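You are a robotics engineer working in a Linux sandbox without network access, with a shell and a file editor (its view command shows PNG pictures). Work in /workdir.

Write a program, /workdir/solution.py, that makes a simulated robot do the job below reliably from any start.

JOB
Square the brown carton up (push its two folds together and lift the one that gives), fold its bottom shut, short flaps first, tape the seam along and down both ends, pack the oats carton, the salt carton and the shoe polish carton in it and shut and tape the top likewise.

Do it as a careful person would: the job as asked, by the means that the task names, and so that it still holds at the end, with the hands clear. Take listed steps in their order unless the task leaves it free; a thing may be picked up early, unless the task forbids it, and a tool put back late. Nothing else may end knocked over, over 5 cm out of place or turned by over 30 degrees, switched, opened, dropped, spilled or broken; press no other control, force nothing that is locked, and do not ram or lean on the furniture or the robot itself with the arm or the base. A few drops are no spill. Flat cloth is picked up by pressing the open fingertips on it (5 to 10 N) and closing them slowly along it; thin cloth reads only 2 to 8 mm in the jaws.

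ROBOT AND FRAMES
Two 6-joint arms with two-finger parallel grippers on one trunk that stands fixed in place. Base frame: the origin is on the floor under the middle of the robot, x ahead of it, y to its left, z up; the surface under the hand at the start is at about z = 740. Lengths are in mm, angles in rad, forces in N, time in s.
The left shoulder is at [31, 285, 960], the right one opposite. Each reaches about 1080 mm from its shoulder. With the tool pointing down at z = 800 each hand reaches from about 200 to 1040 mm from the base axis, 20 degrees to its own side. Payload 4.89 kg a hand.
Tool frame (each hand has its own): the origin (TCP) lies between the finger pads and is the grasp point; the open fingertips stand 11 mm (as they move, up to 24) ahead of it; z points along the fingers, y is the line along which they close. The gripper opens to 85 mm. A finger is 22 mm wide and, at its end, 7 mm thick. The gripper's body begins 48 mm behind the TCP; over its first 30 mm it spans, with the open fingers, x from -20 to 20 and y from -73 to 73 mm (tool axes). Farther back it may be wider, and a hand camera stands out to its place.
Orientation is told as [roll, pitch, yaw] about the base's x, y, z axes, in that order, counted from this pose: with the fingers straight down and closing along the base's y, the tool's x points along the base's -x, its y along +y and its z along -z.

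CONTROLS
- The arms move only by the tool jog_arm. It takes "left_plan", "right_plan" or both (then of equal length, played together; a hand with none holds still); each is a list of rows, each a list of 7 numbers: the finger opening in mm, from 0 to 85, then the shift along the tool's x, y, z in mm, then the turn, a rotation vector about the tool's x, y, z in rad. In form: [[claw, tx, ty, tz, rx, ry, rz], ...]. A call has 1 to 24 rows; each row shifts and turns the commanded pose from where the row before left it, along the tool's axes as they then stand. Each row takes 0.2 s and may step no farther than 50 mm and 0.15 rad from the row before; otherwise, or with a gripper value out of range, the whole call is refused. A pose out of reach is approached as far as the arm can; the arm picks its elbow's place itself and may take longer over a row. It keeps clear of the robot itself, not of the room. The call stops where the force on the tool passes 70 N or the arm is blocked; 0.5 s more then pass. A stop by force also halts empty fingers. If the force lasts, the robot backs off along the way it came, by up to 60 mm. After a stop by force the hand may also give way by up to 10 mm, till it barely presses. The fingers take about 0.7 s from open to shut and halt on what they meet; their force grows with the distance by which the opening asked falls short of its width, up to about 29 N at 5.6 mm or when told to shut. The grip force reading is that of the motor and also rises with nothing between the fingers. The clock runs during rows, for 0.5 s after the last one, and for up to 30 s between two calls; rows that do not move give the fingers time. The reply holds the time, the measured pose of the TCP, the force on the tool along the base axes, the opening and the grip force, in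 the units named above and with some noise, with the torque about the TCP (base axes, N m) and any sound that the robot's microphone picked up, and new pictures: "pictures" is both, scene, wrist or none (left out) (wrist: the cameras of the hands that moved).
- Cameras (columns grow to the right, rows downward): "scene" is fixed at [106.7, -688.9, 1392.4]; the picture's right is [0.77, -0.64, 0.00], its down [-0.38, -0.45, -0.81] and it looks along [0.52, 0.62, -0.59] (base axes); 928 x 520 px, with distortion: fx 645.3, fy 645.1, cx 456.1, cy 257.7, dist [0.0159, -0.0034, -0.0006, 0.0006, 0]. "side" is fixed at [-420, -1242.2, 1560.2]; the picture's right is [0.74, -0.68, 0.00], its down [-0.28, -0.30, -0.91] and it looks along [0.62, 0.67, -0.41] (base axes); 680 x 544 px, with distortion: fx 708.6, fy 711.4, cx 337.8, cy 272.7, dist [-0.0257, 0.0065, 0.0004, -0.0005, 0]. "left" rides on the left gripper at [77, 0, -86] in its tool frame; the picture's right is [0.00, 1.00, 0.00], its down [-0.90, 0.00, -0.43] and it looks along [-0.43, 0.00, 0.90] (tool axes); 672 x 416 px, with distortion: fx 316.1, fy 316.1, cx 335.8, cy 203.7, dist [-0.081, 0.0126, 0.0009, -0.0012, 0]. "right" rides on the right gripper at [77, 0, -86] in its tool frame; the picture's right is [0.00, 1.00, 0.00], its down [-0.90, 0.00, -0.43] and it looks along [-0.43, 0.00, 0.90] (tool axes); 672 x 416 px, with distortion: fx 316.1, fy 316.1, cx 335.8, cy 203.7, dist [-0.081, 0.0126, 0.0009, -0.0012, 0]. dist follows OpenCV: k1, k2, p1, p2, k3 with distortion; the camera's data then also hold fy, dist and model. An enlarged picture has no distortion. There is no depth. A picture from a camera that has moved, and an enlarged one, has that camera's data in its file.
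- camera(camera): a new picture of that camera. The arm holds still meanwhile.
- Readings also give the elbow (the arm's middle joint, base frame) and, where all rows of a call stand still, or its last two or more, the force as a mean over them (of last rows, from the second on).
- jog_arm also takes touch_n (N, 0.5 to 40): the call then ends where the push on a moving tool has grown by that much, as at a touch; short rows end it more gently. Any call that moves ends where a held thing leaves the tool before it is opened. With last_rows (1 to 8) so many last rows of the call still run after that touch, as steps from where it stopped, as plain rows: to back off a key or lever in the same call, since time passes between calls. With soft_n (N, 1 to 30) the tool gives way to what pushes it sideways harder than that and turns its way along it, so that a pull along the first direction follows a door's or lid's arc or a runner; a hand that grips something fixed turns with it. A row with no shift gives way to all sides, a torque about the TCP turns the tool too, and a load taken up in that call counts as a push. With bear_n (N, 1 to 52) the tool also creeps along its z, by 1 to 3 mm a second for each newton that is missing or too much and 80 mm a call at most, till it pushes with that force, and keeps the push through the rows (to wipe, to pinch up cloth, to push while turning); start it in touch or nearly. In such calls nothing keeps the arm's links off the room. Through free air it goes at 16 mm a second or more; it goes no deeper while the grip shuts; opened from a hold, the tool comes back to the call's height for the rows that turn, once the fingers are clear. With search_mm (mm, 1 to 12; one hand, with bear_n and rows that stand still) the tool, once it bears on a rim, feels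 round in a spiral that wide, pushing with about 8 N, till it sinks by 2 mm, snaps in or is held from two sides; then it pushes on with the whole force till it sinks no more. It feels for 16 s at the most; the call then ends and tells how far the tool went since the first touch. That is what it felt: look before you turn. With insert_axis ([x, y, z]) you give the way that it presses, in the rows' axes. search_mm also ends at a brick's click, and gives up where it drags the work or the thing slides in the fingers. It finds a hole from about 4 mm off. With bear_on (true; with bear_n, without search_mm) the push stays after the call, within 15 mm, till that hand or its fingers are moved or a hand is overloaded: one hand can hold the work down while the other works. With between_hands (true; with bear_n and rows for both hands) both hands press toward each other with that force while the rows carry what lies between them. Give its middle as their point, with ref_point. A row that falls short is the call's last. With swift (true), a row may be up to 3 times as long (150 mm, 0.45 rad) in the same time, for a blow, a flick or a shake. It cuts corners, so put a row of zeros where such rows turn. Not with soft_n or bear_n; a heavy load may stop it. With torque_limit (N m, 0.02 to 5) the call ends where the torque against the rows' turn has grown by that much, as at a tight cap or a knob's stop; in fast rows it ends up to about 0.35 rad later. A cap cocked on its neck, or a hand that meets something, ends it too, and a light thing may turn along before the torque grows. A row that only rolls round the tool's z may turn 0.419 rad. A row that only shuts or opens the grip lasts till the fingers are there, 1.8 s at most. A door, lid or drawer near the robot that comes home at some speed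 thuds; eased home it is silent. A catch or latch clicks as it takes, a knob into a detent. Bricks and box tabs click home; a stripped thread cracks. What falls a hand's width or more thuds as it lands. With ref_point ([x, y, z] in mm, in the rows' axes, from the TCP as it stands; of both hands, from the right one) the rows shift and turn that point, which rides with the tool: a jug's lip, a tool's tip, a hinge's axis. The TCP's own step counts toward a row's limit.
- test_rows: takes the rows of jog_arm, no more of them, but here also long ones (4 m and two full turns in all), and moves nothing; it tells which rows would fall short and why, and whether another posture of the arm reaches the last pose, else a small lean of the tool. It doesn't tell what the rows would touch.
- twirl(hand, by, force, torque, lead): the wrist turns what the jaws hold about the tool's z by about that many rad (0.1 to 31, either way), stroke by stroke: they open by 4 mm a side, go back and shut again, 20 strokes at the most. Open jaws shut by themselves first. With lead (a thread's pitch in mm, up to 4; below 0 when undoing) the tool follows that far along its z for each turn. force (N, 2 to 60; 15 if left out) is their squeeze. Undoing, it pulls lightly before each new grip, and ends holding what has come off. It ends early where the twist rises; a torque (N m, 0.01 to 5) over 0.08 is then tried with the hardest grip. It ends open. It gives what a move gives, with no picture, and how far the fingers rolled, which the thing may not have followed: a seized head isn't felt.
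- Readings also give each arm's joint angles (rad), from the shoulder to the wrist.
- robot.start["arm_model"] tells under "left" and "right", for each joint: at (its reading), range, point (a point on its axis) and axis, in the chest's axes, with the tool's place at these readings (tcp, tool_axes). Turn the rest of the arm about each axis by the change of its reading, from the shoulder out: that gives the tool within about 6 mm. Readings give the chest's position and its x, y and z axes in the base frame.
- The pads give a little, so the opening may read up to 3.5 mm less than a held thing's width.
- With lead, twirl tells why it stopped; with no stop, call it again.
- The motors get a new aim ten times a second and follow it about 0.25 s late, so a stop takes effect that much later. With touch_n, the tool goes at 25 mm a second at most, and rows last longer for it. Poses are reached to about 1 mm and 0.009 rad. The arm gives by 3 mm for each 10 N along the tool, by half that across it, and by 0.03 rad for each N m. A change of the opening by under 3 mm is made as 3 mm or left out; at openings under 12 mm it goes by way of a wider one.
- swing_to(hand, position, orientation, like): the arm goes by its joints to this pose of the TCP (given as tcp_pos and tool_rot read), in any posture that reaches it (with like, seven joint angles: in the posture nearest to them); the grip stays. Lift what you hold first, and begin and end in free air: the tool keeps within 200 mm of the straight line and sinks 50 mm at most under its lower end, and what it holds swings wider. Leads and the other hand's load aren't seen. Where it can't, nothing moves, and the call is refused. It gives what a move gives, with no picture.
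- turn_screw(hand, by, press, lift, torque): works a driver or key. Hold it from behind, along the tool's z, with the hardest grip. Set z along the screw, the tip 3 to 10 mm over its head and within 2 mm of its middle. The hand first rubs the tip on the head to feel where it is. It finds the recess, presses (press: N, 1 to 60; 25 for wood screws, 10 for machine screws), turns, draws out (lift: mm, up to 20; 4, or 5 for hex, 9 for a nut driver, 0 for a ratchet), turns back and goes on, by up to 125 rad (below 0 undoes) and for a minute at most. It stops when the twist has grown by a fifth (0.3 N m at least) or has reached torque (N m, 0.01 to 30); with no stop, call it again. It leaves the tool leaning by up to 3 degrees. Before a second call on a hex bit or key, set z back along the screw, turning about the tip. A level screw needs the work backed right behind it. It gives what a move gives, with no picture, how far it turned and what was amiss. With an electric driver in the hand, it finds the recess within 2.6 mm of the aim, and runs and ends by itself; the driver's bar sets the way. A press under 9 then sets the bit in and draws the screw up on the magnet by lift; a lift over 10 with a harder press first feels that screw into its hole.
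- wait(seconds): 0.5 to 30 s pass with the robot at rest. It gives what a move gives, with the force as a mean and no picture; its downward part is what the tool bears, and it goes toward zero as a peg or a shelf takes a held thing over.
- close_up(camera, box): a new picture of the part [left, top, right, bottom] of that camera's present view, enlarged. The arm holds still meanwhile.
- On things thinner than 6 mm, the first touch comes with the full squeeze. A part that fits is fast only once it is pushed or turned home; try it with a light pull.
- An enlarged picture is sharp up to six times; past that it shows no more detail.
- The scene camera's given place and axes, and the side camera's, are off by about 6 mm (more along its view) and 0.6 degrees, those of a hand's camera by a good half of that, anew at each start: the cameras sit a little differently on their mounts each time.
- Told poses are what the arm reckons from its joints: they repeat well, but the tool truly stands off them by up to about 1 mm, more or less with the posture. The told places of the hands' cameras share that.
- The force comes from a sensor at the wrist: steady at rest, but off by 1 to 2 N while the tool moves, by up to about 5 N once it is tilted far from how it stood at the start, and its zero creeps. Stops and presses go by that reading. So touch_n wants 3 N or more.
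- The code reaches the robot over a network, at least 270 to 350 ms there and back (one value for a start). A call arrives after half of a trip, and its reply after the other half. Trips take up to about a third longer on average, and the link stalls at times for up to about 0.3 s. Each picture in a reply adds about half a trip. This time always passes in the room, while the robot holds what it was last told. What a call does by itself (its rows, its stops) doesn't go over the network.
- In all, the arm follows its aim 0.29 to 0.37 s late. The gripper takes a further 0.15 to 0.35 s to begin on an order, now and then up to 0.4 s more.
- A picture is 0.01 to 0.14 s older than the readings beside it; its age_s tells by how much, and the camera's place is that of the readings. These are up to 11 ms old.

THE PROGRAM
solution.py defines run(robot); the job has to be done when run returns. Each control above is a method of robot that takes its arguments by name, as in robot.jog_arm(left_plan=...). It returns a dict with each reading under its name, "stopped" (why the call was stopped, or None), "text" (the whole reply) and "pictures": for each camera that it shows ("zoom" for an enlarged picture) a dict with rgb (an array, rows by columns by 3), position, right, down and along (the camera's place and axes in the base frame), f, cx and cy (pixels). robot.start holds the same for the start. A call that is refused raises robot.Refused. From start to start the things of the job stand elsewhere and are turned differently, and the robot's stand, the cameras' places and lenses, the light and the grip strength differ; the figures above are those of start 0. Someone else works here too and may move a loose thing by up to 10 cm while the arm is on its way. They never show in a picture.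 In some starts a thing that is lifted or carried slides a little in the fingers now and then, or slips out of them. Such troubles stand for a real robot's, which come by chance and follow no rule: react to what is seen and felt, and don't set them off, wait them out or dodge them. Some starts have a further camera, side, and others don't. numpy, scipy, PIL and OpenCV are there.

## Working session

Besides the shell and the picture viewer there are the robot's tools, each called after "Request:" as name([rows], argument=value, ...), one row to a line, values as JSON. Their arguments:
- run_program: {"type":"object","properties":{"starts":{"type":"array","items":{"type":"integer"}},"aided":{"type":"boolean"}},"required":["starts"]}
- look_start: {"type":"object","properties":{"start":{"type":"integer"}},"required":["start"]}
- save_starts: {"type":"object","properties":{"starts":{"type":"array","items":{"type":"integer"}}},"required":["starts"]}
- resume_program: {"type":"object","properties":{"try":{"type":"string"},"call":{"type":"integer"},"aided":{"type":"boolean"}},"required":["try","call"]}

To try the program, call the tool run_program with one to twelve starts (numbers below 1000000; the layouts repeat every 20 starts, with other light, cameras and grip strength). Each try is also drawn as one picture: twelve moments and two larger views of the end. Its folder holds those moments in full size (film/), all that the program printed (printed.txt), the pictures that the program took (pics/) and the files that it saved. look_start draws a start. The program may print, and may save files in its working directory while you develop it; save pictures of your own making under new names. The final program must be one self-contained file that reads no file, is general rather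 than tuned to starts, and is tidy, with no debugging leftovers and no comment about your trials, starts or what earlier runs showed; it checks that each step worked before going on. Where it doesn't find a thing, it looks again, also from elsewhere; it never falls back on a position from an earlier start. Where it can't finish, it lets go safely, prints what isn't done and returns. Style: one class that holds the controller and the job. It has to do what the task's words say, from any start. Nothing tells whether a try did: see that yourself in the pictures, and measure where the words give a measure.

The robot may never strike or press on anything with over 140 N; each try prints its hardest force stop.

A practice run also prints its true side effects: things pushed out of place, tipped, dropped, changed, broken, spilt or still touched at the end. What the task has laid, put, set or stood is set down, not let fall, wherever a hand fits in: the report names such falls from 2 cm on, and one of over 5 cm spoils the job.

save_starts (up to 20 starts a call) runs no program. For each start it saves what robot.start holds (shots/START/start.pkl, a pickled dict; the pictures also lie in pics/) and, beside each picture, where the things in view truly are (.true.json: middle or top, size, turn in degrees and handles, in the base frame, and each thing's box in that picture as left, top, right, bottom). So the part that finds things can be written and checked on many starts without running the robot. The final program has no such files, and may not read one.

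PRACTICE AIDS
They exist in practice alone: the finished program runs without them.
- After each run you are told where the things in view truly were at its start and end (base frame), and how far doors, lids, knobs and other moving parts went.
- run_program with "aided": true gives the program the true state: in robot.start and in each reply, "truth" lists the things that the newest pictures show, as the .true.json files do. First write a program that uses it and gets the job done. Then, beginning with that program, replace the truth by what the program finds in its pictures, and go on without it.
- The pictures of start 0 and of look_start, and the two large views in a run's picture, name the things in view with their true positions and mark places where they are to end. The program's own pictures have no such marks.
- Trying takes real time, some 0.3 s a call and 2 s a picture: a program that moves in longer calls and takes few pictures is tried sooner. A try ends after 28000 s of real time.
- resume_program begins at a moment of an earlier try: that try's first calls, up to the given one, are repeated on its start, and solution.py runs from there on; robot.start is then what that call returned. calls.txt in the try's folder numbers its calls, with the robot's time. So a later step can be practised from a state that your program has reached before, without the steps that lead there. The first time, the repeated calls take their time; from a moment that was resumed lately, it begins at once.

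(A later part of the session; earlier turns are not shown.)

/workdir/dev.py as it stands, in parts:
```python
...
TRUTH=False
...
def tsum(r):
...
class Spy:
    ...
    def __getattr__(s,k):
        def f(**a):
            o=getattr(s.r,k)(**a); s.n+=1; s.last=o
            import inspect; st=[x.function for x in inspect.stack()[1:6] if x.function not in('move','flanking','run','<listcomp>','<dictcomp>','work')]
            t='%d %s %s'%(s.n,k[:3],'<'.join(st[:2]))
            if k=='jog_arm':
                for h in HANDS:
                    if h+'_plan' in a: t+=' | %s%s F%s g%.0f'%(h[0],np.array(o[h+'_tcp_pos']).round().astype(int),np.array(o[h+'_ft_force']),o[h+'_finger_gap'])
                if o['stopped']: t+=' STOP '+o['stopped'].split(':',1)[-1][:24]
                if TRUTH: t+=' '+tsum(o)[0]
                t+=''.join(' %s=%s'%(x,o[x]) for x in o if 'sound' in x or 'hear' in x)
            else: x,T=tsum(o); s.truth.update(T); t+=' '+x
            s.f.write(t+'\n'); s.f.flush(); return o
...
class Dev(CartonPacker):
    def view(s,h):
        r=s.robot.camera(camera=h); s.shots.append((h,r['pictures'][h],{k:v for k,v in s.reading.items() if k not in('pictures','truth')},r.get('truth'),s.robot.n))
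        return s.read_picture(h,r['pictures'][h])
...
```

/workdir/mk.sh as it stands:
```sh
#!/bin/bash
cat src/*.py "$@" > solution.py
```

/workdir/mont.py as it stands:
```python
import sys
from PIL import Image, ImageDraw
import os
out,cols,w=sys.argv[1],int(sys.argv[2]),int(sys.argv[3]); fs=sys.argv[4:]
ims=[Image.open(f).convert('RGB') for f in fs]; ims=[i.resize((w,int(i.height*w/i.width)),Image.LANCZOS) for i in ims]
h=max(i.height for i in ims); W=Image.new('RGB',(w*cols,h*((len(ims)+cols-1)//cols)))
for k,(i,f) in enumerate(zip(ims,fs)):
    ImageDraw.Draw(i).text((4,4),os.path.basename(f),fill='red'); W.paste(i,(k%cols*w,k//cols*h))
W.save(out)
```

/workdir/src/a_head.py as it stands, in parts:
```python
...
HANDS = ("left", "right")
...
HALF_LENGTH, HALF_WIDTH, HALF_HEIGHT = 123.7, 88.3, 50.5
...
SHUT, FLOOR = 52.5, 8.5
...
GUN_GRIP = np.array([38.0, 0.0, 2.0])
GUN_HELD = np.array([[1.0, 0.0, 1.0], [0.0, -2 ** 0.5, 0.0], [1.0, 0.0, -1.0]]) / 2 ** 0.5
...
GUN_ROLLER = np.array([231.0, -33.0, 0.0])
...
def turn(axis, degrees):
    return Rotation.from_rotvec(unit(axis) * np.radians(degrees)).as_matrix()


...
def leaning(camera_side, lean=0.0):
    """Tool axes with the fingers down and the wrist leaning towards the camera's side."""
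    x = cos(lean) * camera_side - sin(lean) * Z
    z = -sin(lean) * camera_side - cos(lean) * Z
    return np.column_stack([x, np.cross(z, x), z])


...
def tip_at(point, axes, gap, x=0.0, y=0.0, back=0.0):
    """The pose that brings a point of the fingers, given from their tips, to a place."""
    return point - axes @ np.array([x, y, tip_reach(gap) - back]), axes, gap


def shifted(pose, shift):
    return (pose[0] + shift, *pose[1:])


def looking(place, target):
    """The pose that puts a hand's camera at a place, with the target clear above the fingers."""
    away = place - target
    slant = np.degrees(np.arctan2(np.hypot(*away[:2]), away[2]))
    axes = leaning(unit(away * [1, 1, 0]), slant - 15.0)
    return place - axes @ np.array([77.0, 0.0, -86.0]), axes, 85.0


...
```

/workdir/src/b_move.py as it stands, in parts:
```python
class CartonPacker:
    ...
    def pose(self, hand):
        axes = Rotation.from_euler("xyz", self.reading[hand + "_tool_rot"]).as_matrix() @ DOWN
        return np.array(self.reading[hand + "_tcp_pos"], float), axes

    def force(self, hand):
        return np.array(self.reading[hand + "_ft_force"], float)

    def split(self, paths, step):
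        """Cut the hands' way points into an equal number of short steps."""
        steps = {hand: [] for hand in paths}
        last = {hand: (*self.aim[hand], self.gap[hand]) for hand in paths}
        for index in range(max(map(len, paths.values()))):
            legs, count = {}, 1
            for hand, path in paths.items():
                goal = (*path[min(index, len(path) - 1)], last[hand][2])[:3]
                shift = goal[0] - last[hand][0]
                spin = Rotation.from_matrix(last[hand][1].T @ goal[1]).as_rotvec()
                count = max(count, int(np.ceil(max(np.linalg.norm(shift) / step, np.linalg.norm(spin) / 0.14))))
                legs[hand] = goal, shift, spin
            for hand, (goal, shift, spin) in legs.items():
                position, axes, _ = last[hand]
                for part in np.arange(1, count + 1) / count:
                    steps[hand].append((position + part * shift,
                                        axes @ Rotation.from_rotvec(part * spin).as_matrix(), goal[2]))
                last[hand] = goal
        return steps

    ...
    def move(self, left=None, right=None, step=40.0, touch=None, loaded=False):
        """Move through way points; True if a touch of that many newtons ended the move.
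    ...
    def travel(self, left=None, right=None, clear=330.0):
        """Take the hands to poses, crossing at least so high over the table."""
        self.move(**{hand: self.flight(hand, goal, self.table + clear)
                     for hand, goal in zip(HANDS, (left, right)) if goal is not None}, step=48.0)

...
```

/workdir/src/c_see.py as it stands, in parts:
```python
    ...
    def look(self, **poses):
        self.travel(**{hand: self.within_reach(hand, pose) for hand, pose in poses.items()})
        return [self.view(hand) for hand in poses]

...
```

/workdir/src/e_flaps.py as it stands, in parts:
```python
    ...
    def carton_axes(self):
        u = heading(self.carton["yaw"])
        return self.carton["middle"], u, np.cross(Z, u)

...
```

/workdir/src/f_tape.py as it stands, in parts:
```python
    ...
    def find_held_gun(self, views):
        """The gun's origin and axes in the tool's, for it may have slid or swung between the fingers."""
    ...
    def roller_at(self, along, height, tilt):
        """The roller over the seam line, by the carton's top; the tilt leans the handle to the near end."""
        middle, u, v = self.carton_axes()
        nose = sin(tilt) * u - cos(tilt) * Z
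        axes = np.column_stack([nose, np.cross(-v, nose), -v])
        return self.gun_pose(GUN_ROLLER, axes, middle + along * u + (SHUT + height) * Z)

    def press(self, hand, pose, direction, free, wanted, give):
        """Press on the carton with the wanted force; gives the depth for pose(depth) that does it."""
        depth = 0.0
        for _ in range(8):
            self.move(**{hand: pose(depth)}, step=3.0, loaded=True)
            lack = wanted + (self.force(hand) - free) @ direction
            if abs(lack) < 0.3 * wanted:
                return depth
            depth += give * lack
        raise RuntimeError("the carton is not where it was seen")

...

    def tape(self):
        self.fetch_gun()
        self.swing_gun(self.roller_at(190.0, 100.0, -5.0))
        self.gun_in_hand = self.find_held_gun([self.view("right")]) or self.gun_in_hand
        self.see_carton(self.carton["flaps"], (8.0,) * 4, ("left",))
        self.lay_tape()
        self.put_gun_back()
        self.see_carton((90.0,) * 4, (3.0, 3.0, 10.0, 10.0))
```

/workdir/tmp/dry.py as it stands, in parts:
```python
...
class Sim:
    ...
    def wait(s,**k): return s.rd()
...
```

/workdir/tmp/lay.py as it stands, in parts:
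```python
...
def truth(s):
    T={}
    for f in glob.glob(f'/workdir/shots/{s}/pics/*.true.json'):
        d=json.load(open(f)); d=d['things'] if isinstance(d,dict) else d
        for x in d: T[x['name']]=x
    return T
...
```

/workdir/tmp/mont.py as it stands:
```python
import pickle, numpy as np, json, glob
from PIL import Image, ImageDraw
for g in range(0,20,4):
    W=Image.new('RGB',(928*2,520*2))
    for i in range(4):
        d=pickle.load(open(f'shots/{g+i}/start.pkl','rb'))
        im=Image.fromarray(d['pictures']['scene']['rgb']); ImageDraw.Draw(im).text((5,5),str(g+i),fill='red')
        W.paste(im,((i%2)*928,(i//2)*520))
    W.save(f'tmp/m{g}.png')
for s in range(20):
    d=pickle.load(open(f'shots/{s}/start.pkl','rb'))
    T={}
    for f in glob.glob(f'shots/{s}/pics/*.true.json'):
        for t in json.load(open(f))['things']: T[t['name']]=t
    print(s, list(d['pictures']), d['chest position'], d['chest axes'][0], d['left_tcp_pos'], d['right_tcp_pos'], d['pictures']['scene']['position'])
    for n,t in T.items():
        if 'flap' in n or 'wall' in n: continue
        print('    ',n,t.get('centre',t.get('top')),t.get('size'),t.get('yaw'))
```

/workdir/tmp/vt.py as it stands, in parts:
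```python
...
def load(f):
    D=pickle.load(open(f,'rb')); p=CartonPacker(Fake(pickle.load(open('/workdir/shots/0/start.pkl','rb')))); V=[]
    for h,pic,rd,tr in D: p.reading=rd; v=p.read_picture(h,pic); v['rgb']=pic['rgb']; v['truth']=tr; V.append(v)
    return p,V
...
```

```bash
cd /workdir && cat > t.py <<'E'
RESUME='/workdir/runs/032_start12/state192.pkl'; TRUTH=True
def ends(p):
    m,u,v=p.carton_axes()
    p.look(left=looking(m-330*u+260*Z,m-100*u),right=looking(m+300*u-80*v+300*Z,m+100*u))
STEPS=['fold_flaps','tape',ends]
E
./mk.sh dev.py t.py; P=runs/032_start12/pics; python mont.py tmp/m.png 3 520 $(ls $P/*.png | sed -n '2,3p;8,9p;12,13p;16,17p;15p'); ls $P/*.png | xargs -n1 basename | tr '\n' ' '; cat > mv.sh <<'E'
#!/bin/bash
# mv.sh RUN FROM TO [full]
awk -v a=$2 -v b=$3 '$1>=a && $1<=b' runs/$1/moves.txt | grep -v ' cam ' | sed -E 's/ t[0-9]+ / /; s/[blr]w=[0-9]+ //g; s/<(lay_tape|tape|pack_good|pack|fold_flaps|<module>)//; s/ jog//; s/STOP +the force on the tool c/TOUCH/; s/ +/ /g; s/\[ /[/g' | { [ -z "$4" ] && sed -E 's/[a-z][bt]=[-0-9]+ //g' || cat; } | cut -c1-170
E
chmod +x mv.sh; ./mv.sh 032_start12 146 160
```

```text
148_right.png 151_left.png 152_right.png 178_left.png 179_right.png 181_left.png 182_right.png 184_left.png 187_left.png 199_left.png 200_right.png 202_left.png 205_left.png 218_left.png 219_right.png 221_left.png 223_left.png 146 travel<look | l[711 129 1030] F[0.8 -0.1 0.1] g85 c[600.5 -179.5 793. ] y-45.0 
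148 travel<take_good | l[744 106 888] F[1. -0.5 0.4] g75 c[600.5 -180. 793. ] y-45.0 
150 take_good | l[743 106 807] F[0.9 -0.1 0.5] g75 y-45.0 
151 take_good | l[743 107 767] F[0.7 -0.2 0.3] g75 y-45.0 
152 grip<take_good | l[742 106 767] F[0.8 0.1 -0.3] g51 y-45.0 
153 travel | l[559 -168 979] F[0.8 0.2 -1.2] g51 c[600.5 -180. 793. ] y-45.0 
154 pack_good | l[559 -168 859] F[0.6 -0.1 -1. ] g51 c[600.5 -180. 793. ] y-45.0 
155 pack_good | l[560 -168 790] F[0.3 0.3 -0.9] g51 c[600.5 -180. 793. ] y-45.0 
156 feel_down | l[560 -168 775] F[0.4 -0.2 0.8] g51 TOUCH c[600.5 -180. 793. ] y-45.0 
157 grip | l[560 -168 775] F[0.8 0.3 0.5] g67 c[600.5 -180. 793. ] y-45.0 
158 pack_good | l[562 -167 980] F[0.3 0.2 -0.3] g67 c[600.5 -180. 793. ] y-45.0 
159 travel<look | l[442 -22 1157] F[-0.5 -0.9 -1.5] g85 | r[442 -339 1157] F[1. -0.2 -1.9] g85 c[600.5 -180. 793. ] y-45.0 
```

View /workdir/tmp/m.png

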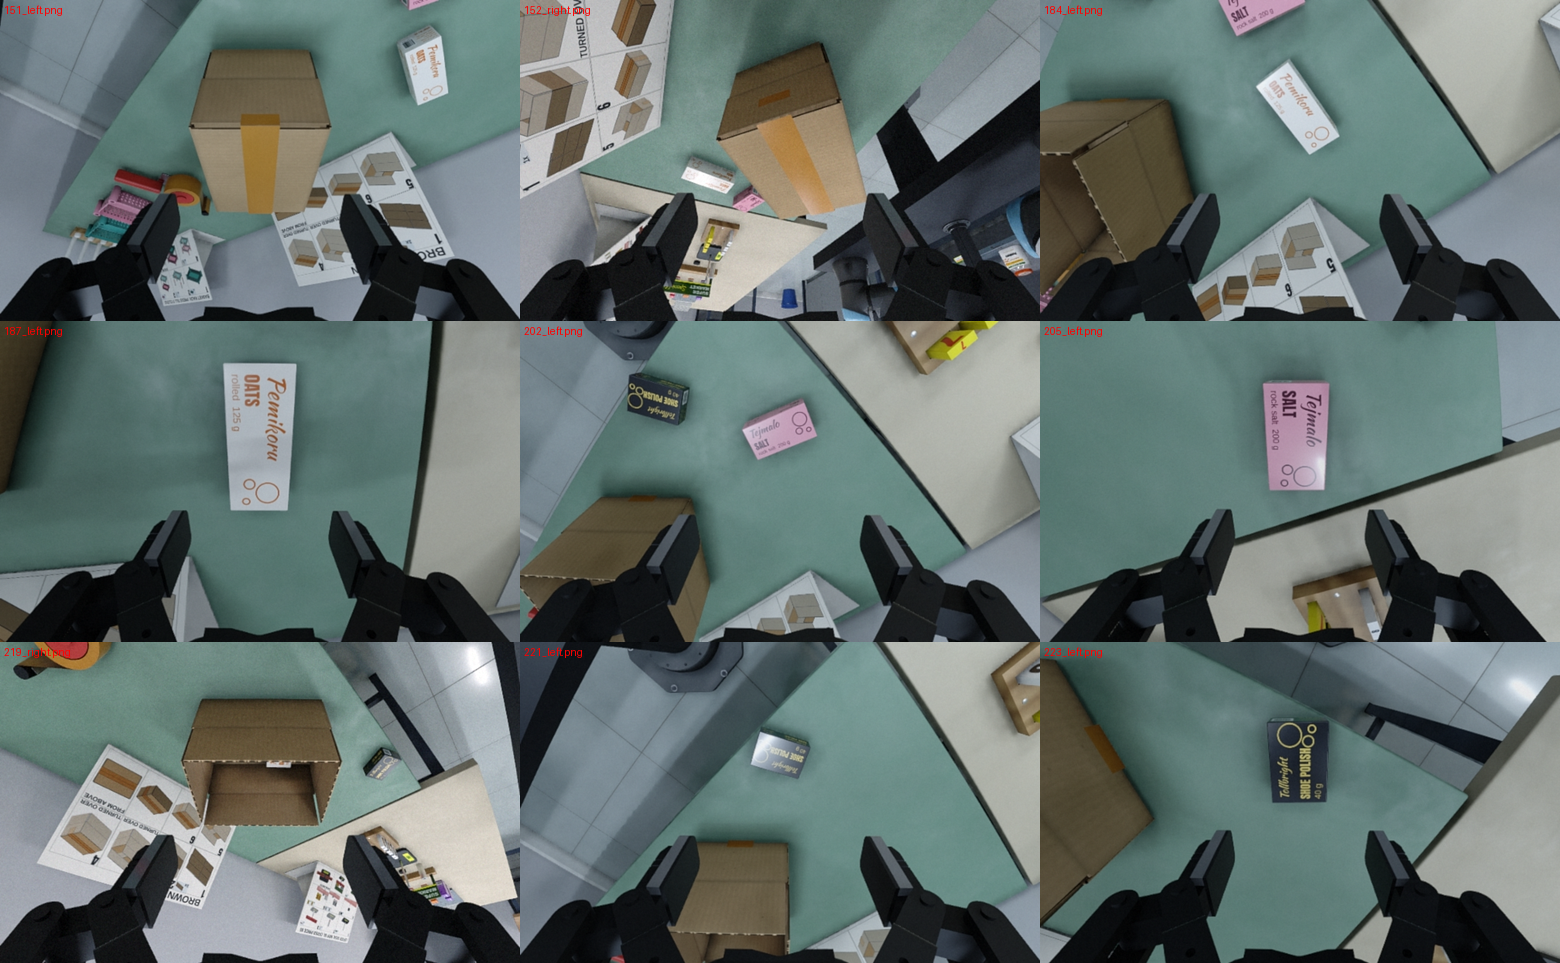

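Request:
resume_program(try="032_start12", call=192, aided=true)

```text
start 12: the program ran to its end; ended at 745 s after 77 calls; force stops 0; side effects: none; picture: runs/033_start12/film.png
truly, at the start (base frame, mm): brown carton middle [595.0, -130.0, 742.0], turned -90.0 degrees; oats carton middle [731.0, 108.0, 760.0], turned -9.0 degrees; brown carton inside top [550.0, -130.0, 828.0], turned -90.0 degrees; salt carton middle [596.0, 176.0, 758.0], turned 69.0 degrees; shoe polish carton middle [440.0, 84.0, 755.0], turned -153.0 degrees; brown carton right top flap middle [685.0, -335.0, 745.0], turned to -0.0 degrees (shut 90.0, open 0.0); brown carton back top flap middle [689.0, -300.0, 752.0], turned to 0.0 degrees (shut 90.0, open 0.0); brown carton right wall middle [595.0, -335.0, 745.0], turned to 2.0 degrees (shut 90.0, open 0.0); brown carton back wall middle [595.0, -300.0, 752.0], turned to 178.0 degrees (shut 90.0, open 0.0); red tape gun middle [619.0, -571.0, 769.0], turned 10.0 degrees; brown carton right bottom flap middle [505.0, -335.0, 745.0], turned to -0.0 degrees (shut 90.0, open 0.0); brown carton back bottom flap middle [501.0, -300.0, 752.0], turned to 0.0 degrees (shut 90.0, open 0.0); eight tile middle [590.0, 410.0, 777.0], turned -90.0 degrees; seven tile middle [660.0, 410.0, 777.0], turned -90.0 degrees; brown carton front top flap middle [689.0, -130.0, 742.0], turned to 0.0 degrees (shut 90.0, open 0.0); three tile middle [590.0, 460.0, 777.0], turned -90.0 degrees
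truly, at the end (base frame, mm): brown carton middle [662.0, -119.0, 792.0], turned -45.0 degrees; oats carton middle [566.0, -159.0, 767.0], turned -136.0 degrees; salt carton middle [617.0, -207.0, 764.0], turned -135.0 degrees; shoe polish carton middle [573.0, -158.0, 802.0], turned 45.0 degrees; brown carton left top flap middle [545.0, -125.0, 839.0], turned to 89.7 degrees (shut 90.0, open 0.0); brown carton left wall middle [514.0, -95.0, 792.0], turned to 89.9 degrees (shut 90.0, open 0.0); brown carton right top flap middle [657.0, -236.0, 839.0], turned to 89.7 degrees (shut 90.0, open 0.0); brown carton right wall middle [687.0, -267.0, 792.0], turned to 89.9 degrees (shut 90.0, open 0.0); brown carton front top flap middle [631.0, -150.0, 843.0], turned to 89.9 degrees (shut 90.0, open 0.0); brown carton back top flap middle [570.0, -212.0, 843.0], turned to 89.8 degrees (shut 90.0, open 0.0); brown carton left bottom flap middle [545.0, -125.0, 745.0], turned to 89.7 degrees (shut 90.0, open 0.0); brown carton back wall middle [540.0, -243.0, 792.0], turned to 90.1 degrees (shut 90.0, open 0.0); brown carton front bottom flap middle [631.0, -150.0, 742.0], turned to 90.0 degrees (shut 90.0, open 0.0); brown carton back bottom flap middle [570.0, -212.0, 742.0], turned to 90.0 degrees (shut 90.0, open 0.0); red tape gun middle [621.0, -574.0, 769.0], turned 11.0 degrees; leaflet middle [969.0, -215.0, 873.0], turned -90.0 degrees
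truly, parts that move: brown carton right top flap turns from 90 (shut) to 0 (open) degrees: -0 at the start, -0 to 98.4 on the way, 89.7 at the end; brown carton back top flap turns from 90 (shut) to 0 (open) degrees: 0 at the start, -0.3 to 90 on the way, 89.8 at the end; brown carton right wall turns from 90 (shut) to 0 (open) degrees: 2 at the start, 2 to 89.9 on the way, 89.9 at the end; brown carton back wall turns from 90 (shut) to 0 (open) degrees: 178 at the start, 90.1 to 178 on the way, 90.1 at the end; brown carton right bottom flap turns from 90 (shut) to 0 (open) degrees: -0 at the start, -0 to 89.7 on the way, 89.7 at the end; brown carton back bottom flap turns from 90 (shut) to 0 (open) degrees: 0 at the start, 0 to 90 on the way, 90 at the end; brown carton front top flap turns from 90 (shut) to 0 (open) degrees: 0 at the start, 0 to 89.9 on the way, 89.9 at the end; brown carton left bottom flap turns from 90 (shut) to 0 (open) degrees: 89.7 at the start, 89.7 to 89.7 on the way, 89.7 at the end
  see 198 upright [ 601.6 -180.1  792.9] y-44.8 sh90 [50.8 44.7  1.6 -0.1] met 0.91 | c[ 600.5 -180.   793. ] y-45.0 t90 bw=90 lb=90 lt=50 lw=90 rt=50 rw=90 
  see 215 upright [ 600.2 -181.8  792.9] y-44.9 sh90 [75.  74.2 81.2 43.8] met 0.81 | c[ 600. -181.  793.] y-45.0 t90 bt=42 bw=90 ft=44 lb=90 lt=87 lw=90 rt=87 rw=90 
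fold_flaps done at call 215
  see 230 upright [ 600.6 -182.2  792.9] y-45.0 sh90 [72.2 70.4 78.  43.4] met 0.86 | c[ 600. -181.  793.] y-45.0 t90 bb=90 bt=42 bw=90 ft=44 lb=90 lt=87 lw=90 rb=90 rt=87 rw=90 
  see 266 upright [ 601.3 -181.7  792.9] y-44.6 sh90 [89.7 89.6 93.2 94.8] met 0.88 | c[ 600.5 -181.   792. ] y-45.0 t90 bb=90 bt=90 bw=90 ft=90 lb=90 lt=90 lw=90 rb=90 rt=90 rw=90 
tape done at call 266
ends done at call 269
```

```bash
cd /workdir && python - <<'E'
import cv2,glob,numpy as np
f=sorted(glob.glob('runs/033_start12/pics/*.png'))[-2:]; f=['runs/032_start12/pics/151_left.png','runs/032_start12/pics/152_right.png']+f
ims=[cv2.resize(cv2.imread(x)[30:300,210:470],None,fx=1.5,fy=1.5,interpolation=cv2.INTER_CUBIC) for x in f]
cv2.imwrite('tmp/m.png',np.hstack(ims))
E
./mv.sh 033_start12 232 257; cat e4.py | head -60
```

```text
232 lay_tape | l[553 -134 865] F[0.8 -1.3 9.2] g88 c[600. -181. 792.5] y-45.0 
233 press | l[553 -134 862] F[0.3 -1.2 9.7] g88 c[600. -181. 792.5] y-45.0 
234 lay_tape | r[740 -320 980] F[1.2 0.6 -6.9] g22 c[600. -180.5 792. ] y-45.0 
235 press | r[731 -312 980] F[1.9 -0.2 -7.4] g22 c[600. -180.5 792. ] y-45.0 
236 press | r[727 -308 980] F[3.1 -1.2 -8. ] g22 c[600. -180.5 792. ] y-45.0 
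237 press | r[725 -306 980] F[4.3 -2.8 -7.2] g22 c[600. -180.5 792. ] y-45.0 
238 lay_tape | r[716 -295 1050] F[1.3 -0.5 -4.3] g22 c[600. -180.5 792. ] y-45.0 
239 press | r[711 -291 1050] F[2.2 -0.5 -4.2] g22 c[600. -180.5 792. ] y-45.0 
240 press | r[711 -291 1048] F[2.2 -0.4 -3.6] g22 c[600. -180.5 792. ] y-45.0 
241 press | r[711 -291 1048] F[2.6 -0.8 -0.6] g22 c[600. -180.5 792. ] y-45.0 heard=rip
242 lay_tape | r[664 -243 1048] F[1.9 -0.9 -3.5] g22 c[600. -180.5 792. ] y-45.0 heard=rip, rip
243 lay_tape | l[636 -118 884] F[1. -0.9 -0.6] g0 c[600. -180.5 792. ] y-45.0 
244 press | l[636 -119 871] F[0.2 -0.4 3.6] g0 c[600. -180.5 792. ] y-45.0 
245 press | l[636 -119 871] F[-1. 0. 7.7] g0 c[600. -180.5 792. ] y-45.0 
246 press | l[636 -119 871] F[-1.1 0.3 9.7] g0 c[600. -180.5 792. ] y-45.0 
247 lay_tape | r[565 -143 1047] F[2.2 -0.9 -0.9] g22 c[600. -180. 792.] y-45.0 heard=rip, rip, rip, rip
248 lay_tape | r[557 -135 1047] F[2.6 -0.9 -0.7] g22 c[600. -180. 792.] y-45.0 heard=rip
249 lay_tape | r[463 -40 1034] F[0.8 0.7 -6. ] g22 c[600. -180. 792.] y-45.0 
250 lay_tape | r[393 31 950] F[2. 0.5 -6.2] g22 c[600. -180. 792.] y-45.0 
251 press | r[399 25 951] F[-0.4 4. -5.6] g22 c[600. -180.5 792. ] y-45.0 heard=rip
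252 lay_tape | r[399 24 915] F[-1.3 4.9 -5.1] g22 c[600. -181. 792.] y-45.0 heard=rip, rip, snap, rip
253 lay_tape | r[450 -28 970] F[-2.6 4.1 -6.7] g22 c[600.5 -181. 792. ] y-45.0 heard=snap
254 lay_tape | r[417 5 981] F[1.9 0.7 -7.1] g22 c[600.5 -181. 792. ] y-45.0 
255 lay_tape | l[636 32 972] F[1.1 -0.4 -0.7] g0 c[600.5 -181. 792. ] y-45.0 
256 lay_tape | r[444 -24 1096] F[1.6 0.8 -7.1] g22 c[600.5 -181. 792. ] y-45.0 
257 swing_gun<put_gun_back | r[531 -412 1170] F[1.1 0. -7.2] g22 c[600.5 -181. 792. ] y-45.0 
def run(robot):
    b=Bot(robot); c=A(577,-171,876); u=rot(Z,-45)@X; v=np.cross(Z,u); top=928.5; b.gap['right']=0; b.gap['left']=85
    log=b.log; b.log=lambda t,h: log(t,h) if t else 0
    def fl(tag):
        F=b.force('right')-F0; P,R=b.meas('right'); p=P+R@A(-185,-33,3)-c; print(tag,'roller u %.1f v %.1f z %.1f'%(p@u,p@v,p[2]+876-top),'F u %.1f v %.1f z %.1f'%(F@u,F@v,F[2]),'gap',b.last['right_finger_gap'],'L',b.force('left'),b.last['stopped'] or '',b.last.get('sound',''))
    gp=lambda a,z,psi: gun_pose(A(c[0],c[1],top+z)+a*u,u,psi); F0=A(2.7,-.1,-9.2)
    P,R=b.cmd['left']; print(b.go(left=(P+40*Z,R))); b.sync(); fl('after stop')
    RH=rot(u,-30)@G(-Z,-v); lp=lambda h,a=60,s=55: at(c+a*u+s*v+(top-876+h)*Z,RH,A(11,0,24),0)
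    b.go(left=[(P+70*Z+100*v,R),lp(70,0,130)])
    b.go(right=gp(40,12.5,-5),mm=8); fl('top')
    b.go(right=gp(-112,12.5,-5),mm=8); fl('top')
    b.go(left=[lp(30),lp(8)]); b.go(left=lp(-6),mm=3,tag='hold')
    b.go(right=[gp(a,z,p) for a,z,p in((-120,15.5,-5),(-130,14,15),(-139,5,40),(-142,-10,60),(-142,-18,60))],mm=6); fl('round'); F0=b.force('right')
    b.go(right=gp(-133,-18,60),mm=2); fl('press')
    b.go(right=gp(-133,-55,60),mm=4); fl('down')
    zoom=lambda: robot.close_up(camera='side',box=[250,150,520,400])
    zoom()
    for a in(-150,-175,-200,-230):
        b.go(right=gp(a,-55,60),mm=6); fl('off'); zoom()
    peek(b)
```

View /workdir/tmp/m.png

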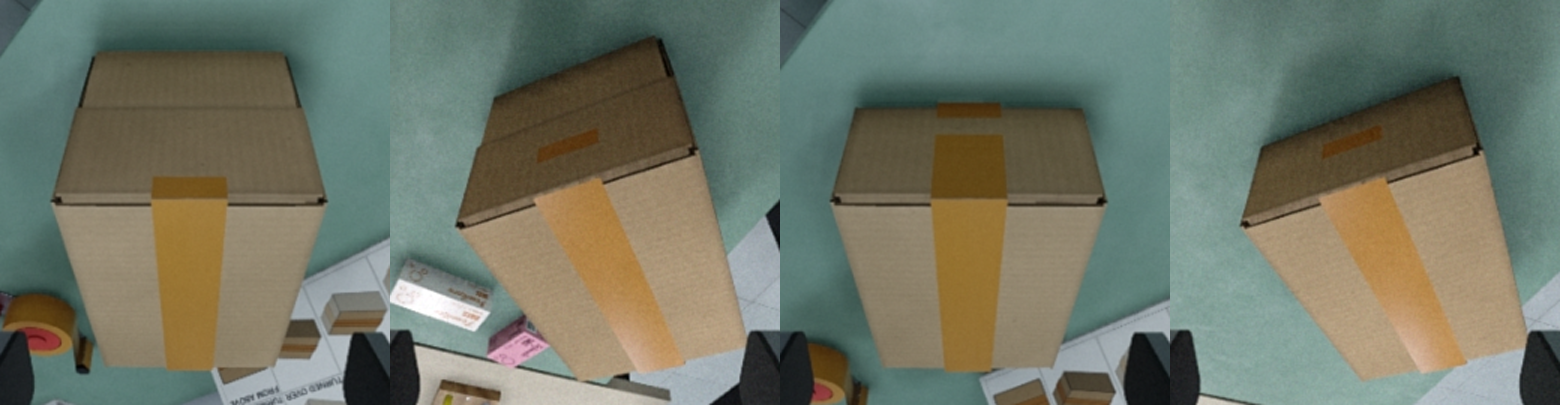

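```bash
cd /workdir && grep -h heard runs/031_start12/moves.txt | sed -E 's/ c\[.*(heard=)/ \1/' | cut -c1-150; grep -l heard runs/*/moves.txt; grep -rh -i "heard\|sound" runs/02[2-5]*/printed.txt runs/02[2-5]*/calls.txt | head; sed -n 95,104p runs/031_start12/calls.txt | cut -c1-200
```

```text
85 jog lay_tape<tape | r[ 716 -295 1135] F[ 1.4 -0.2 -4.9] g22 heard=rip
88 jog press<lay_tape | r[ 711 -289 1132] F[ 2.6 -0.8 -3. ] g22 heard=snap, rip
90 jog lay_tape<tape | r[ 663 -241 1131] F[ 2.  -1.5  0.3] g22 heard=rip, rip
91 jog lay_tape<tape | l[ 636 -116  968] F[ 1.2 -0.7  0.5] g0 heard=rip
95 jog lay_tape<tape | r[ 565 -141 1131] F[ 2.9 -1.6 -4.5] g22 heard=rip, rip, rip
96 jog lay_tape<tape | r[ 557 -133 1131] F[ 2.8 -0.9 -3.1] g22 heard=rip
99 jog press<lay_tape | r[ 400   28 1036] F[-1.8  4.6 -5.8] g22 heard=rip
102 jog lay_tape<tape | r[ 451  -24 1056] F[-1.2  4.1 -5.8] g22 heard=snap
runs/031_start12/moves.txt
runs/033_start12/moves.txt
95 256.3 s jog_arm
96 257.7 s jog_arm
97 263.6 s jog_arm
98 269.4 s jog_arm
99 271.2 s jog_arm
100 272.4 s jog_arm
101 275.4 s jog_arm
102 281.2 s jog_arm
103 283.6 s jog_arm
104 285.6 s jog_arm
```

```bash
cd /workdir && cat > t.py <<'E'
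RESUME='/workdir/runs/029_start12/state63.pkl'; TRUTH=True
def x(p):
    s=pickle.load(open('/workdir/runs/031_start12/state115.pkl','rb')); p.gun_in_hand=s['gun_in_hand']; p.robot.n=81
    print(p.gun_in_hand[0]+GUN_HELD@GUN_GRIP, Rotation.from_matrix(GUN_HELD.T@p.gun_in_hand[1]).as_rotvec(degrees=True))
    p.aim={h:p.pose(h) for h in HANDS}; p.gap={'left':85.,'right':0.}
    m,u,v=p.carton_axes(); wall=HALF_LENGTH+12.5
    for i in range(3):
        p.move(left=shifted(p.aim['left'],-3*Z),step=3,loaded=True); print('L',p.force('left'),p.reading['left_finger_gap'],tsum(p.reading)[0])
    def show(t):
        F=p.force('right')-F0; P,R=p.pose('right'); o,h=p.gun_in_hand; r=P+R@(o+h@GUN_ROLLER)-m
        print(t,'u%.1f z%.1f F%.1f,%.1f g%.1f'%(r@u,r[2]-SHUT,F@u,F[2],p.reading['right_finger_gap']),p.reading.get('heard',''),tsum(p.reading)[0][:24])
    p.move(right=[p.roller_at(wall+30,40,-5),p.roller_at(wall+12,-80,-5)],step=20); F0=p.force('right'); z=-80
    for d in (3,4.5,6,7.5,9,11,14,17):
        p.move(right=p.roller_at(wall-d,z,-5),step=3,loaded=True); show('press %s'%d); z+=9
        p.move(right=p.roller_at(wall-d,z,-5),step=4,loaded=True); show('   roll')
    p.move(right=p.roller_at(wall+12,z,-5),step=4,loaded=True); show('off')
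    o,h=p.find_held_gun([p.view('right')]); print(o+GUN_HELD@GUN_GRIP, Rotation.from_matrix(GUN_HELD.T@h).as_rotvec(degrees=True))
    p.move(right=[p.roller_at(wall+80,z,-5),p.roller_at(wall+80,100,-5)],step=20)
    p.robot.close_up(camera='scene',box=[380,130,640,400])
STEPS=[x]
E
./mk.sh dev.py t.py
```

```text
(no output)
```

Request:
resume_program(try="031_start12", call=81, aided=true)

```text
start 12: the program ran to its end; ended at 259 s after 24 calls; force stops 0; side effects: order carton back bottom is still touched; order carton front bottom is still touched; order gun is still touched; picture: runs/034_start12/film.png
truly, at the start (base frame, mm): brown carton middle [595.0, -130.0, 742.0], turned -90.0 degrees; oats carton middle [731.0, 108.0, 760.0], turned -9.0 degrees; brown carton inside top [550.0, -130.0, 828.0], turned -90.0 degrees; salt carton middle [596.0, 176.0, 758.0], turned 69.0 degrees; shoe polish carton middle [440.0, 84.0, 755.0], turned -153.0 degrees; brown carton right top flap middle [685.0, -335.0, 745.0], turned to -0.0 degrees (shut 90.0, open 0.0); brown carton back top flap middle [689.0, -300.0, 752.0], turned to 0.0 degrees (shut 90.0, open 0.0); brown carton right wall middle [595.0, -335.0, 745.0], turned to 2.0 degrees (shut 90.0, open 0.0); brown carton back wall middle [595.0, -300.0, 752.0], turned to 178.0 degrees (shut 90.0, open 0.0); red tape gun middle [619.0, -571.0, 769.0], turned 10.0 degrees; brown carton right bottom flap middle [505.0, -335.0, 745.0], turned to -0.0 degrees (shut 90.0, open 0.0); brown carton back bottom flap middle [501.0, -300.0, 752.0], turned to 0.0 degrees (shut 90.0, open 0.0); eight tile middle [590.0, 410.0, 777.0], turned -90.0 degrees; seven tile middle [660.0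, 410.0, 777.0], turned -90.0 degrees; brown carton front top flap middle [689.0, -130.0, 742.0], turned to 0.0 degrees (shut 90.0, open 0.0); three tile middle [590.0, 460.0, 777.0], turned -90.0 degrees
truly, at the end (base frame, mm): brown carton middle [538.0, -239.0, 876.0], turned -45.0 degrees; oats carton middle [731.0, 108.0, 760.0], turned -9.0 degrees; brown carton inside top [599.0, -178.0, 921.0], turned -45.0 degrees; salt carton middle [596.0, 176.0, 758.0], turned 69.0 degrees; shoe polish carton middle [440.0, 84.0, 755.0], turned -153.0 degrees; brown carton left bottom flap middle [544.0, -122.0, 923.0], turned to 90.0 degrees (shut 90.0, open 0.0); brown carton back bottom flap middle [630.0, -147.0, 927.0], turned to 90.3 degrees (shut 90.0, open 0.0); red tape gun middle [798.0, -374.0, 1163.0], turned 135.0 degrees; brown carton front bottom flap middle [568.0, -209.0, 927.0], turned to 90.3 degrees (shut 90.0, open 0.0); brown carton left wall middle [513.0, -91.0, 876.0], turned to 89.9 degrees (shut 90.0, open 0.0); brown carton back wall middle [661.0, -117.0, 876.0], turned to 90.1 degrees (shut 90.0, open 0.0); brown carton right bottom flap middle [655.0, -234.0, 923.0], turned to 90.0 degrees (shut 90.0, open 0.0); brown carton left top flap middle [514.0, -91.0, 786.0], turned to -0.0 degrees (shut 90.0, open 0.0); brown carton back top flap middle [661.0, -117.0, 783.0], turned to 0.5 degrees (shut 90.0, open 0.0); brown carton front top flap middle [538.0, -239.0, 783.0], turned to 1.0 degrees (shut 90.0, open 0.0); brown carton right wall middle [685.0, -264.0, 876.0], turned to 89.9 degrees (shut 90.0, open 0.0)
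truly, parts that move: brown carton right top flap turns from 90 (shut) to 0 (open) degrees: -0 at the start, -0 to -0 on the way, -0 at the end; brown carton back top flap turns from 90 (shut) to 0 (open) degrees: 0 at the start, 0 to 0.5 on the way, 0.5 at the end; brown carton right wall turns from 90 (shut) to 0 (open) degrees: 2 at the start, 2 to 89.9 on the way, 89.9 at the end; brown carton back wall turns from 90 (shut) to 0 (open) degrees: 178 at the start, 90.1 to 178 on the way, 90.1 at the end; brown carton right bottom flap turns from 90 (shut) to 0 (open) degrees: -0 at the start, -0 to 90 on the way, 90 at the end; brown carton back bottom flap turns from 90 (shut) to 0 (open) degrees: 0 at the start, 0 to 90.3 on the way, 90.3 at the end; brown carton front top flap turns from 90 (shut) to 0 (open) degrees: 0 at the start, 0 to 1.5 on the way, 1 at the end; brown carton front bottom flap turns from 90 (shut) to 0 (open) degrees: 42.5 at the start, 42.5 to 90.3 on the way, 90.3 at the end
[ 3.2 -1.9 -3.5] [-0.   0.2 -0.4]
L [ 1.6 -1.7 10.5] 87.8 c[ 599.5 -178.5  876. ] y-45.0 t90 bb=88 bw=90 fb=88 lb=90 lw=90 rb=90 rw=90 
L [ 0.7 -1.3 13.9] 87.8 c[ 599.5 -178.5  876. ] y-45.0 t90 bb=90 bw=90 fb=90 lb=90 lw=90 rb=90 rw=90 
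L [ 0.8 -0.6 17.9] 87.8 c[ 599.5 -178.5  876. ] y-45.0 t90 bb=90 bw=90 fb=90 lb=90 lw=90 rb=90 rw=90 
press 3 u135.2 z-80.0 F0.9,0.0 g22.0  c[ 599.5 -178.5  876. ] 
   roll u135.1 z-71.9 F0.6,-0.3 g22.0  c[ 599.5 -178.5  876. ] 
press 4.5 u135.0 z-72.1 F2.3,-0.1 g22.0  c[ 599.5 -178.5  876. ] 
   roll u134.9 z-62.6 F1.8,-1.1 g22.0  c[ 599.5 -178.5  876. ] 
press 6 u134.8 z-62.9 F3.0,-0.9 g22.0  c[ 599.5 -178.   876. ] 
   roll u134.4 z-54.0 F2.1,-0.7 g22.0  c[ 599.5 -177.5  876. ] 
press 7.5 u134.6 z-53.9 F2.6,-0.6 g22.0  c[ 599.5 -177.5  876. ] 
   roll u134.5 z-45.8 F3.5,-1.5 g22.0 rip c[ 599.5 -177.5  876. ] 
press 9 u134.2 z-45.0 F4.1,-0.3 g22.0  c[ 599.5 -177.5  876. ] 
   roll u134.3 z-36.6 F3.5,-1.1 g22.0 rip c[ 599.5 -177.5  876. ] 
press 11 u133.7 z-36.0 F5.2,-0.1 g22.0  c[ 599.5 -177.5  876. ] 
   roll u133.5 z-28.1 F4.9,-0.7 g22.0  c[ 599.5 -177.5  876.5] 
press 14 u133.2 z-27.9 F6.7,0.1 g22.0  c[ 599.5 -177.5  876.5] 
   roll u132.4 z-18.7 F5.5,-1.4 g22.0  c[ 599.  -177.5  876.5] 
press 17 u131.4 z-18.3 F7.6,-1.0 g22.0  c[ 599.  -177.5  876.5] 
   roll u130.6 z-10.6 F6.4,-1.0 g22.4 rip c[ 599.  -177.5  876.5] 
off u148.1 z-9.0 F-1.4,0.2 g22.0  c[ 599.  -177.5  876. ] 
[ 3.4 -1.  -1.1] [-0.  -0.4  0.4]
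x done at call 105
```

```bash
cd /workdir && python - <<'E'
s=open('src/b_move.py').read()
s=s.replace('''    def split(self''','''    def steady_force(self, hand):
        self.reading = self.robot.wait(seconds=0.5)
        return self.force(hand)

    def split(self''')
open('src/b_move.py','w').write(s)
s=open('src/f_tape.py').read()
a=s.index('    def press(self'); b=s.index('    def tape(self')
s=s[:a]+'''    def press(self, hand, pose, direction, free, wanted, give, depth=0.0):
        """Press on the carton with the wanted force; gives the depth for pose(depth) that does it."""
        for _ in range(10):
            self.move(**{hand: pose(depth)}, step=3.0, loaded=True)
            lack = wanted + (self.steady_force(hand) - free) @ direction
            if abs(lack) < 0.15 * wanted:
                return depth
            depth += give * lack
        raise RuntimeError("the carton is not where it was seen")

    def lay_tape(self):
        """Tape up the far end, along the seam and down the near end, while the left hand holds the carton."""
        middle, u, v = self.carton_axes()
        wall = HALF_LENGTH + 12.5

        def on_flaps(height):
            return tip_at(middle - 75.0 * u + (SHUT + height) * Z, leaning(-u, 25.0), 85.0, x=11)

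        def on_top(height):
            return tip_at(middle - 20.0 * u + 70.0 * v + (SHUT + height) * Z,
                          leaning(turn(Z, 30.0) @ v, 25.0), 0.0, x=11)

        def roll(*stations):
            self.move(right=[self.roller_at(*station) for station in stations], step=4.0, loaded=True)

        self.travel(left=on_flaps(70.0))
        free = self.steady_force("left")
        self.move(left=on_flaps(0.0), step=5.0, loaded=True)
        self.press("left", lambda depth: on_flaps(-depth), -Z, free, 18.0, 0.6, 10.0)
        self.move(right=[self.roller_at(wall + 30.0, 40.0, -35.0), self.roller_at(wall + 12.0, -52.0, -35.0)], step=20.0)
        free = self.steady_force("right")
        far = wall - self.press("right", lambda depth: self.roller_at(wall - depth, -52.0, -35.0), -u, free, 6.5, 1.1)
        roll((far, -30, -35))
        roll((far, -12, -35))
        roll((far + 10, -10, -35), (far + 10, 6, -25), (far + 2, 17, -10), (115, 17, -5))
        free = self.steady_force("right")
        top = 12.5 - self.press("right", lambda depth: self.roller_at(115.0, 12.5 - depth, -5.0), -Z, free, 10.0, 0.35)
        roll((40, top, -5))
        self.move(left=[on_flaps(30.0), shifted(on_top(40.0), -50.0 * u + 20.0 * v), on_top(12.0)], step=25.0)
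        self.press("left", lambda depth: on_top(-depth), -Z, self.steady_force("left"), 18.0, 0.3, 4.0)
        roll((-20, top, -5))
        roll((-70, top, -5))
        roll((-114, top, -5))
        roll((-116, top + 5, -5), (-130, top + 4, 15), (-140, top - 5, 45), (-144, -12, 65))
        free = self.steady_force("right")
        near = self.press("right", lambda depth: self.roller_at(depth - wall, -12.0, 65.0), u, free, 6.5, 0.8) - wall
        for height in (-25, -38, -52):
            roll((near, height, 65))
        for tilt in (55, 50, 45, 40, 36, 32):
            roll((near - 2, -52, tilt))
        self.move(right=self.roller_at(near - 50.0, -45.0, 32.0), step=8.0)
        self.move(left=[on_top(20.0), shifted(on_top(100.0), 150.0 * Y)], step=20.0)
        self.move(right=self.roller_at(near - 50.0, 60.0, 20.0), step=20.0)

'''+s[b:]
open('src/f_tape.py','w').write(s)
s=open('dev.py').read()
s=s.replace("""            else: x,T=tsum(o); s.truth.update(T); t+=' '+x""","""            elif k=='wait': t+=' mean l%s r%s %s'%(np.array(o['left_ft_force']),np.array(o['right_ft_force']),o.get('heard',''))
            else: x,T=tsum(o); s.truth.update(T); t+=' '+x""").replace("'work')]","'work','steady_force')]")
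s=s.replace("KEEP=","""def ends(p):
    m,u,v=p.carton_axes()
    p.look(left=looking(m-330*u+260*Z,m-100*u),right=looking(m+300*u-80*v+300*Z,m+100*u))
KEEP=""")
open('dev.py','w').write(s)
E
cat > t.py <<'E'
RESUME='/workdir/runs/029_start12/state63.pkl'; TRUTH=True
def x(p):
    s=pickle.load(open('/workdir/runs/031_start12/state115.pkl','rb')); p.gun_in_hand=s['gun_in_hand']; p.gun=s['gun']; p.robot.n=78
    p.aim={h:p.pose(h) for h in HANDS}; p.gap={'left':85.,'right':0.}
STEPS=[x,'lay_tape','put_gun_back',ends]
E
./mk.sh dev.py t.py
cat > endpics.sh <<'E'
#!/bin/bash
python - "$@" <<'P'
import cv2,glob,sys,numpy as np
f=sum([sorted(glob.glob(f'runs/{r}/pics/*.png'))[-2:] for r in sys.argv[1:]],[])
cv2.imwrite('tmp/m.png',np.hstack([cv2.resize(cv2.imread(x)[30:300,210:470],None,fx=1.3,fy=1.3,interpolation=cv2.INTER_CUBIC) for x in f]))
P
E
chmod +x endpics.sh
```

```text
(no output)
```

Request:
resume_program(try="031_start12", call=78, aided=true)

```text
start 12: the program ran to its end; ended at 378 s after 70 calls; force stops 0; side effects: none; picture: runs/035_start12/film.png
truly, at the start (base frame, mm): brown carton middle [595.0, -130.0, 742.0], turned -90.0 degrees; oats carton middle [731.0, 108.0, 760.0], turned -9.0 degrees; brown carton inside top [550.0, -130.0, 828.0], turned -90.0 degrees; salt carton middle [596.0, 176.0, 758.0], turned 69.0 degrees; shoe polish carton middle [440.0, 84.0, 755.0], turned -153.0 degrees; brown carton right top flap middle [685.0, -335.0, 745.0], turned to -0.0 degrees (shut 90.0, open 0.0); brown carton back top flap middle [689.0, -300.0, 752.0], turned to 0.0 degrees (shut 90.0, open 0.0); brown carton right wall middle [595.0, -335.0, 745.0], turned to 2.0 degrees (shut 90.0, open 0.0); brown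 carton back wall middle [595.0, -300.0, 752.0], turned to 178.0 degrees (shut 90.0, open 0.0); red tape gun middle [619.0, -571.0, 769.0], turned 10.0 degrees; brown carton right bottom flap middle [505.0, -335.0, 745.0], turned to -0.0 degrees (shut 90.0, open 0.0); brown carton back bottom flap middle [501.0, -300.0, 752.0], turned to 0.0 degrees (shut 90.0, open 0.0); eight tile middle [590.0, 410.0, 777.0], turned -90.0 degrees; seven tile middle [660.0, 410.0, 777.0], turned -90.0 degrees; brown carton front top flap middle [689.0, -130.0, 742.0], turned to 0.0 degrees (shut 90.0, open 0.0); three tile middle [590.0, 460.0, 777.0], turned -90.0 degrees
truly, at the end (base frame, mm): brown carton middle [538.0, -240.0, 876.0], turned -45.0 degrees; oats carton middle [731.0, 108.0, 760.0], turned -9.0 degrees; brown carton inside top [600.0, -179.0, 921.0], turned -45.0 degrees; salt carton middle [596.0, 176.0, 758.0], turned 69.0 degrees; shoe polish carton middle [440.0, 84.0, 755.0], turned -153.0 degrees; brown carton left bottom flap middle [544.0, -123.0, 923.0], turned to 89.7 degrees (shut 90.0, open 0.0); brown carton left wall middle [514.0, -93.0, 876.0], turned to 89.9 degrees (shut 90.0, open 0.0); brown carton right bottom flap middle [655.0, -235.0, 923.0], turned to 89.7 degrees (shut 90.0, open 0.0); brown carton right wall middle [686.0, -265.0, 876.0], turned to 89.9 degrees (shut 90.0, open 0.0); brown carton back bottom flap middle [631.0, -148.0, 927.0], turned to 90.0 degrees (shut 90.0, open 0.0); brown carton front bottom flap middle [569.0, -210.0, 927.0], turned to 90.0 degrees (shut 90.0, open 0.0); brown carton back wall middle [661.0, -118.0, 876.0], turned to 90.1 degrees (shut 90.0, open 0.0); brown carton left top flap middle [514.0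, -93.0, 787.0], turned to -0.0 degrees (shut 90.0, open 0.0); brown carton right top flap middle [686.0, -265.0, 787.0], turned to -0.0 degrees (shut 90.0, open 0.0); brown carton back top flap middle [661.0, -118.0, 783.0], turned to 0.3 degrees (shut 90.0, open 0.0); brown carton front top flap middle [539.0, -240.0, 783.0], turned to 1.1 degrees (shut 90.0, open 0.0)
truly, parts that move: brown carton right top flap turns from 90 (shut) to 0 (open) degrees: -0 at the start, -0 to -0 on the way, -0 at the end; brown carton back top flap turns from 90 (shut) to 0 (open) degrees: 0 at the start, 0 to 0.4 on the way, 0.3 at the end; brown carton right wall turns from 90 (shut) to 0 (open) degrees: 2 at the start, 2 to 89.9 on the way, 89.9 at the end; brown carton back wall turns from 90 (shut) to 0 (open) degrees: 178 at the start, 90.1 to 178 on the way, 90.1 at the end; brown carton right bottom flap turns from 90 (shut) to 0 (open) degrees: -0 at the start, -0 to 90 on the way, 89.7 at the end; brown carton back bottom flap turns from 90 (shut) to 0 (open) degrees: 0 at the start, 0 to 90.3 on the way, 90 at the end; brown carton front top flap turns from 90 (shut) to 0 (open) degrees: 0 at the start, 0 to 1.5 on the way, 1.1 at the end; brown carton front bottom flap turns from 90 (shut) to 0 (open) degrees: 42.5 at the start, 42.5 to 90.3 on the way, 90 at the end
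x done at call 78
lay_tape done at call 138
put_gun_back done at call 144
ends done at call 148
```

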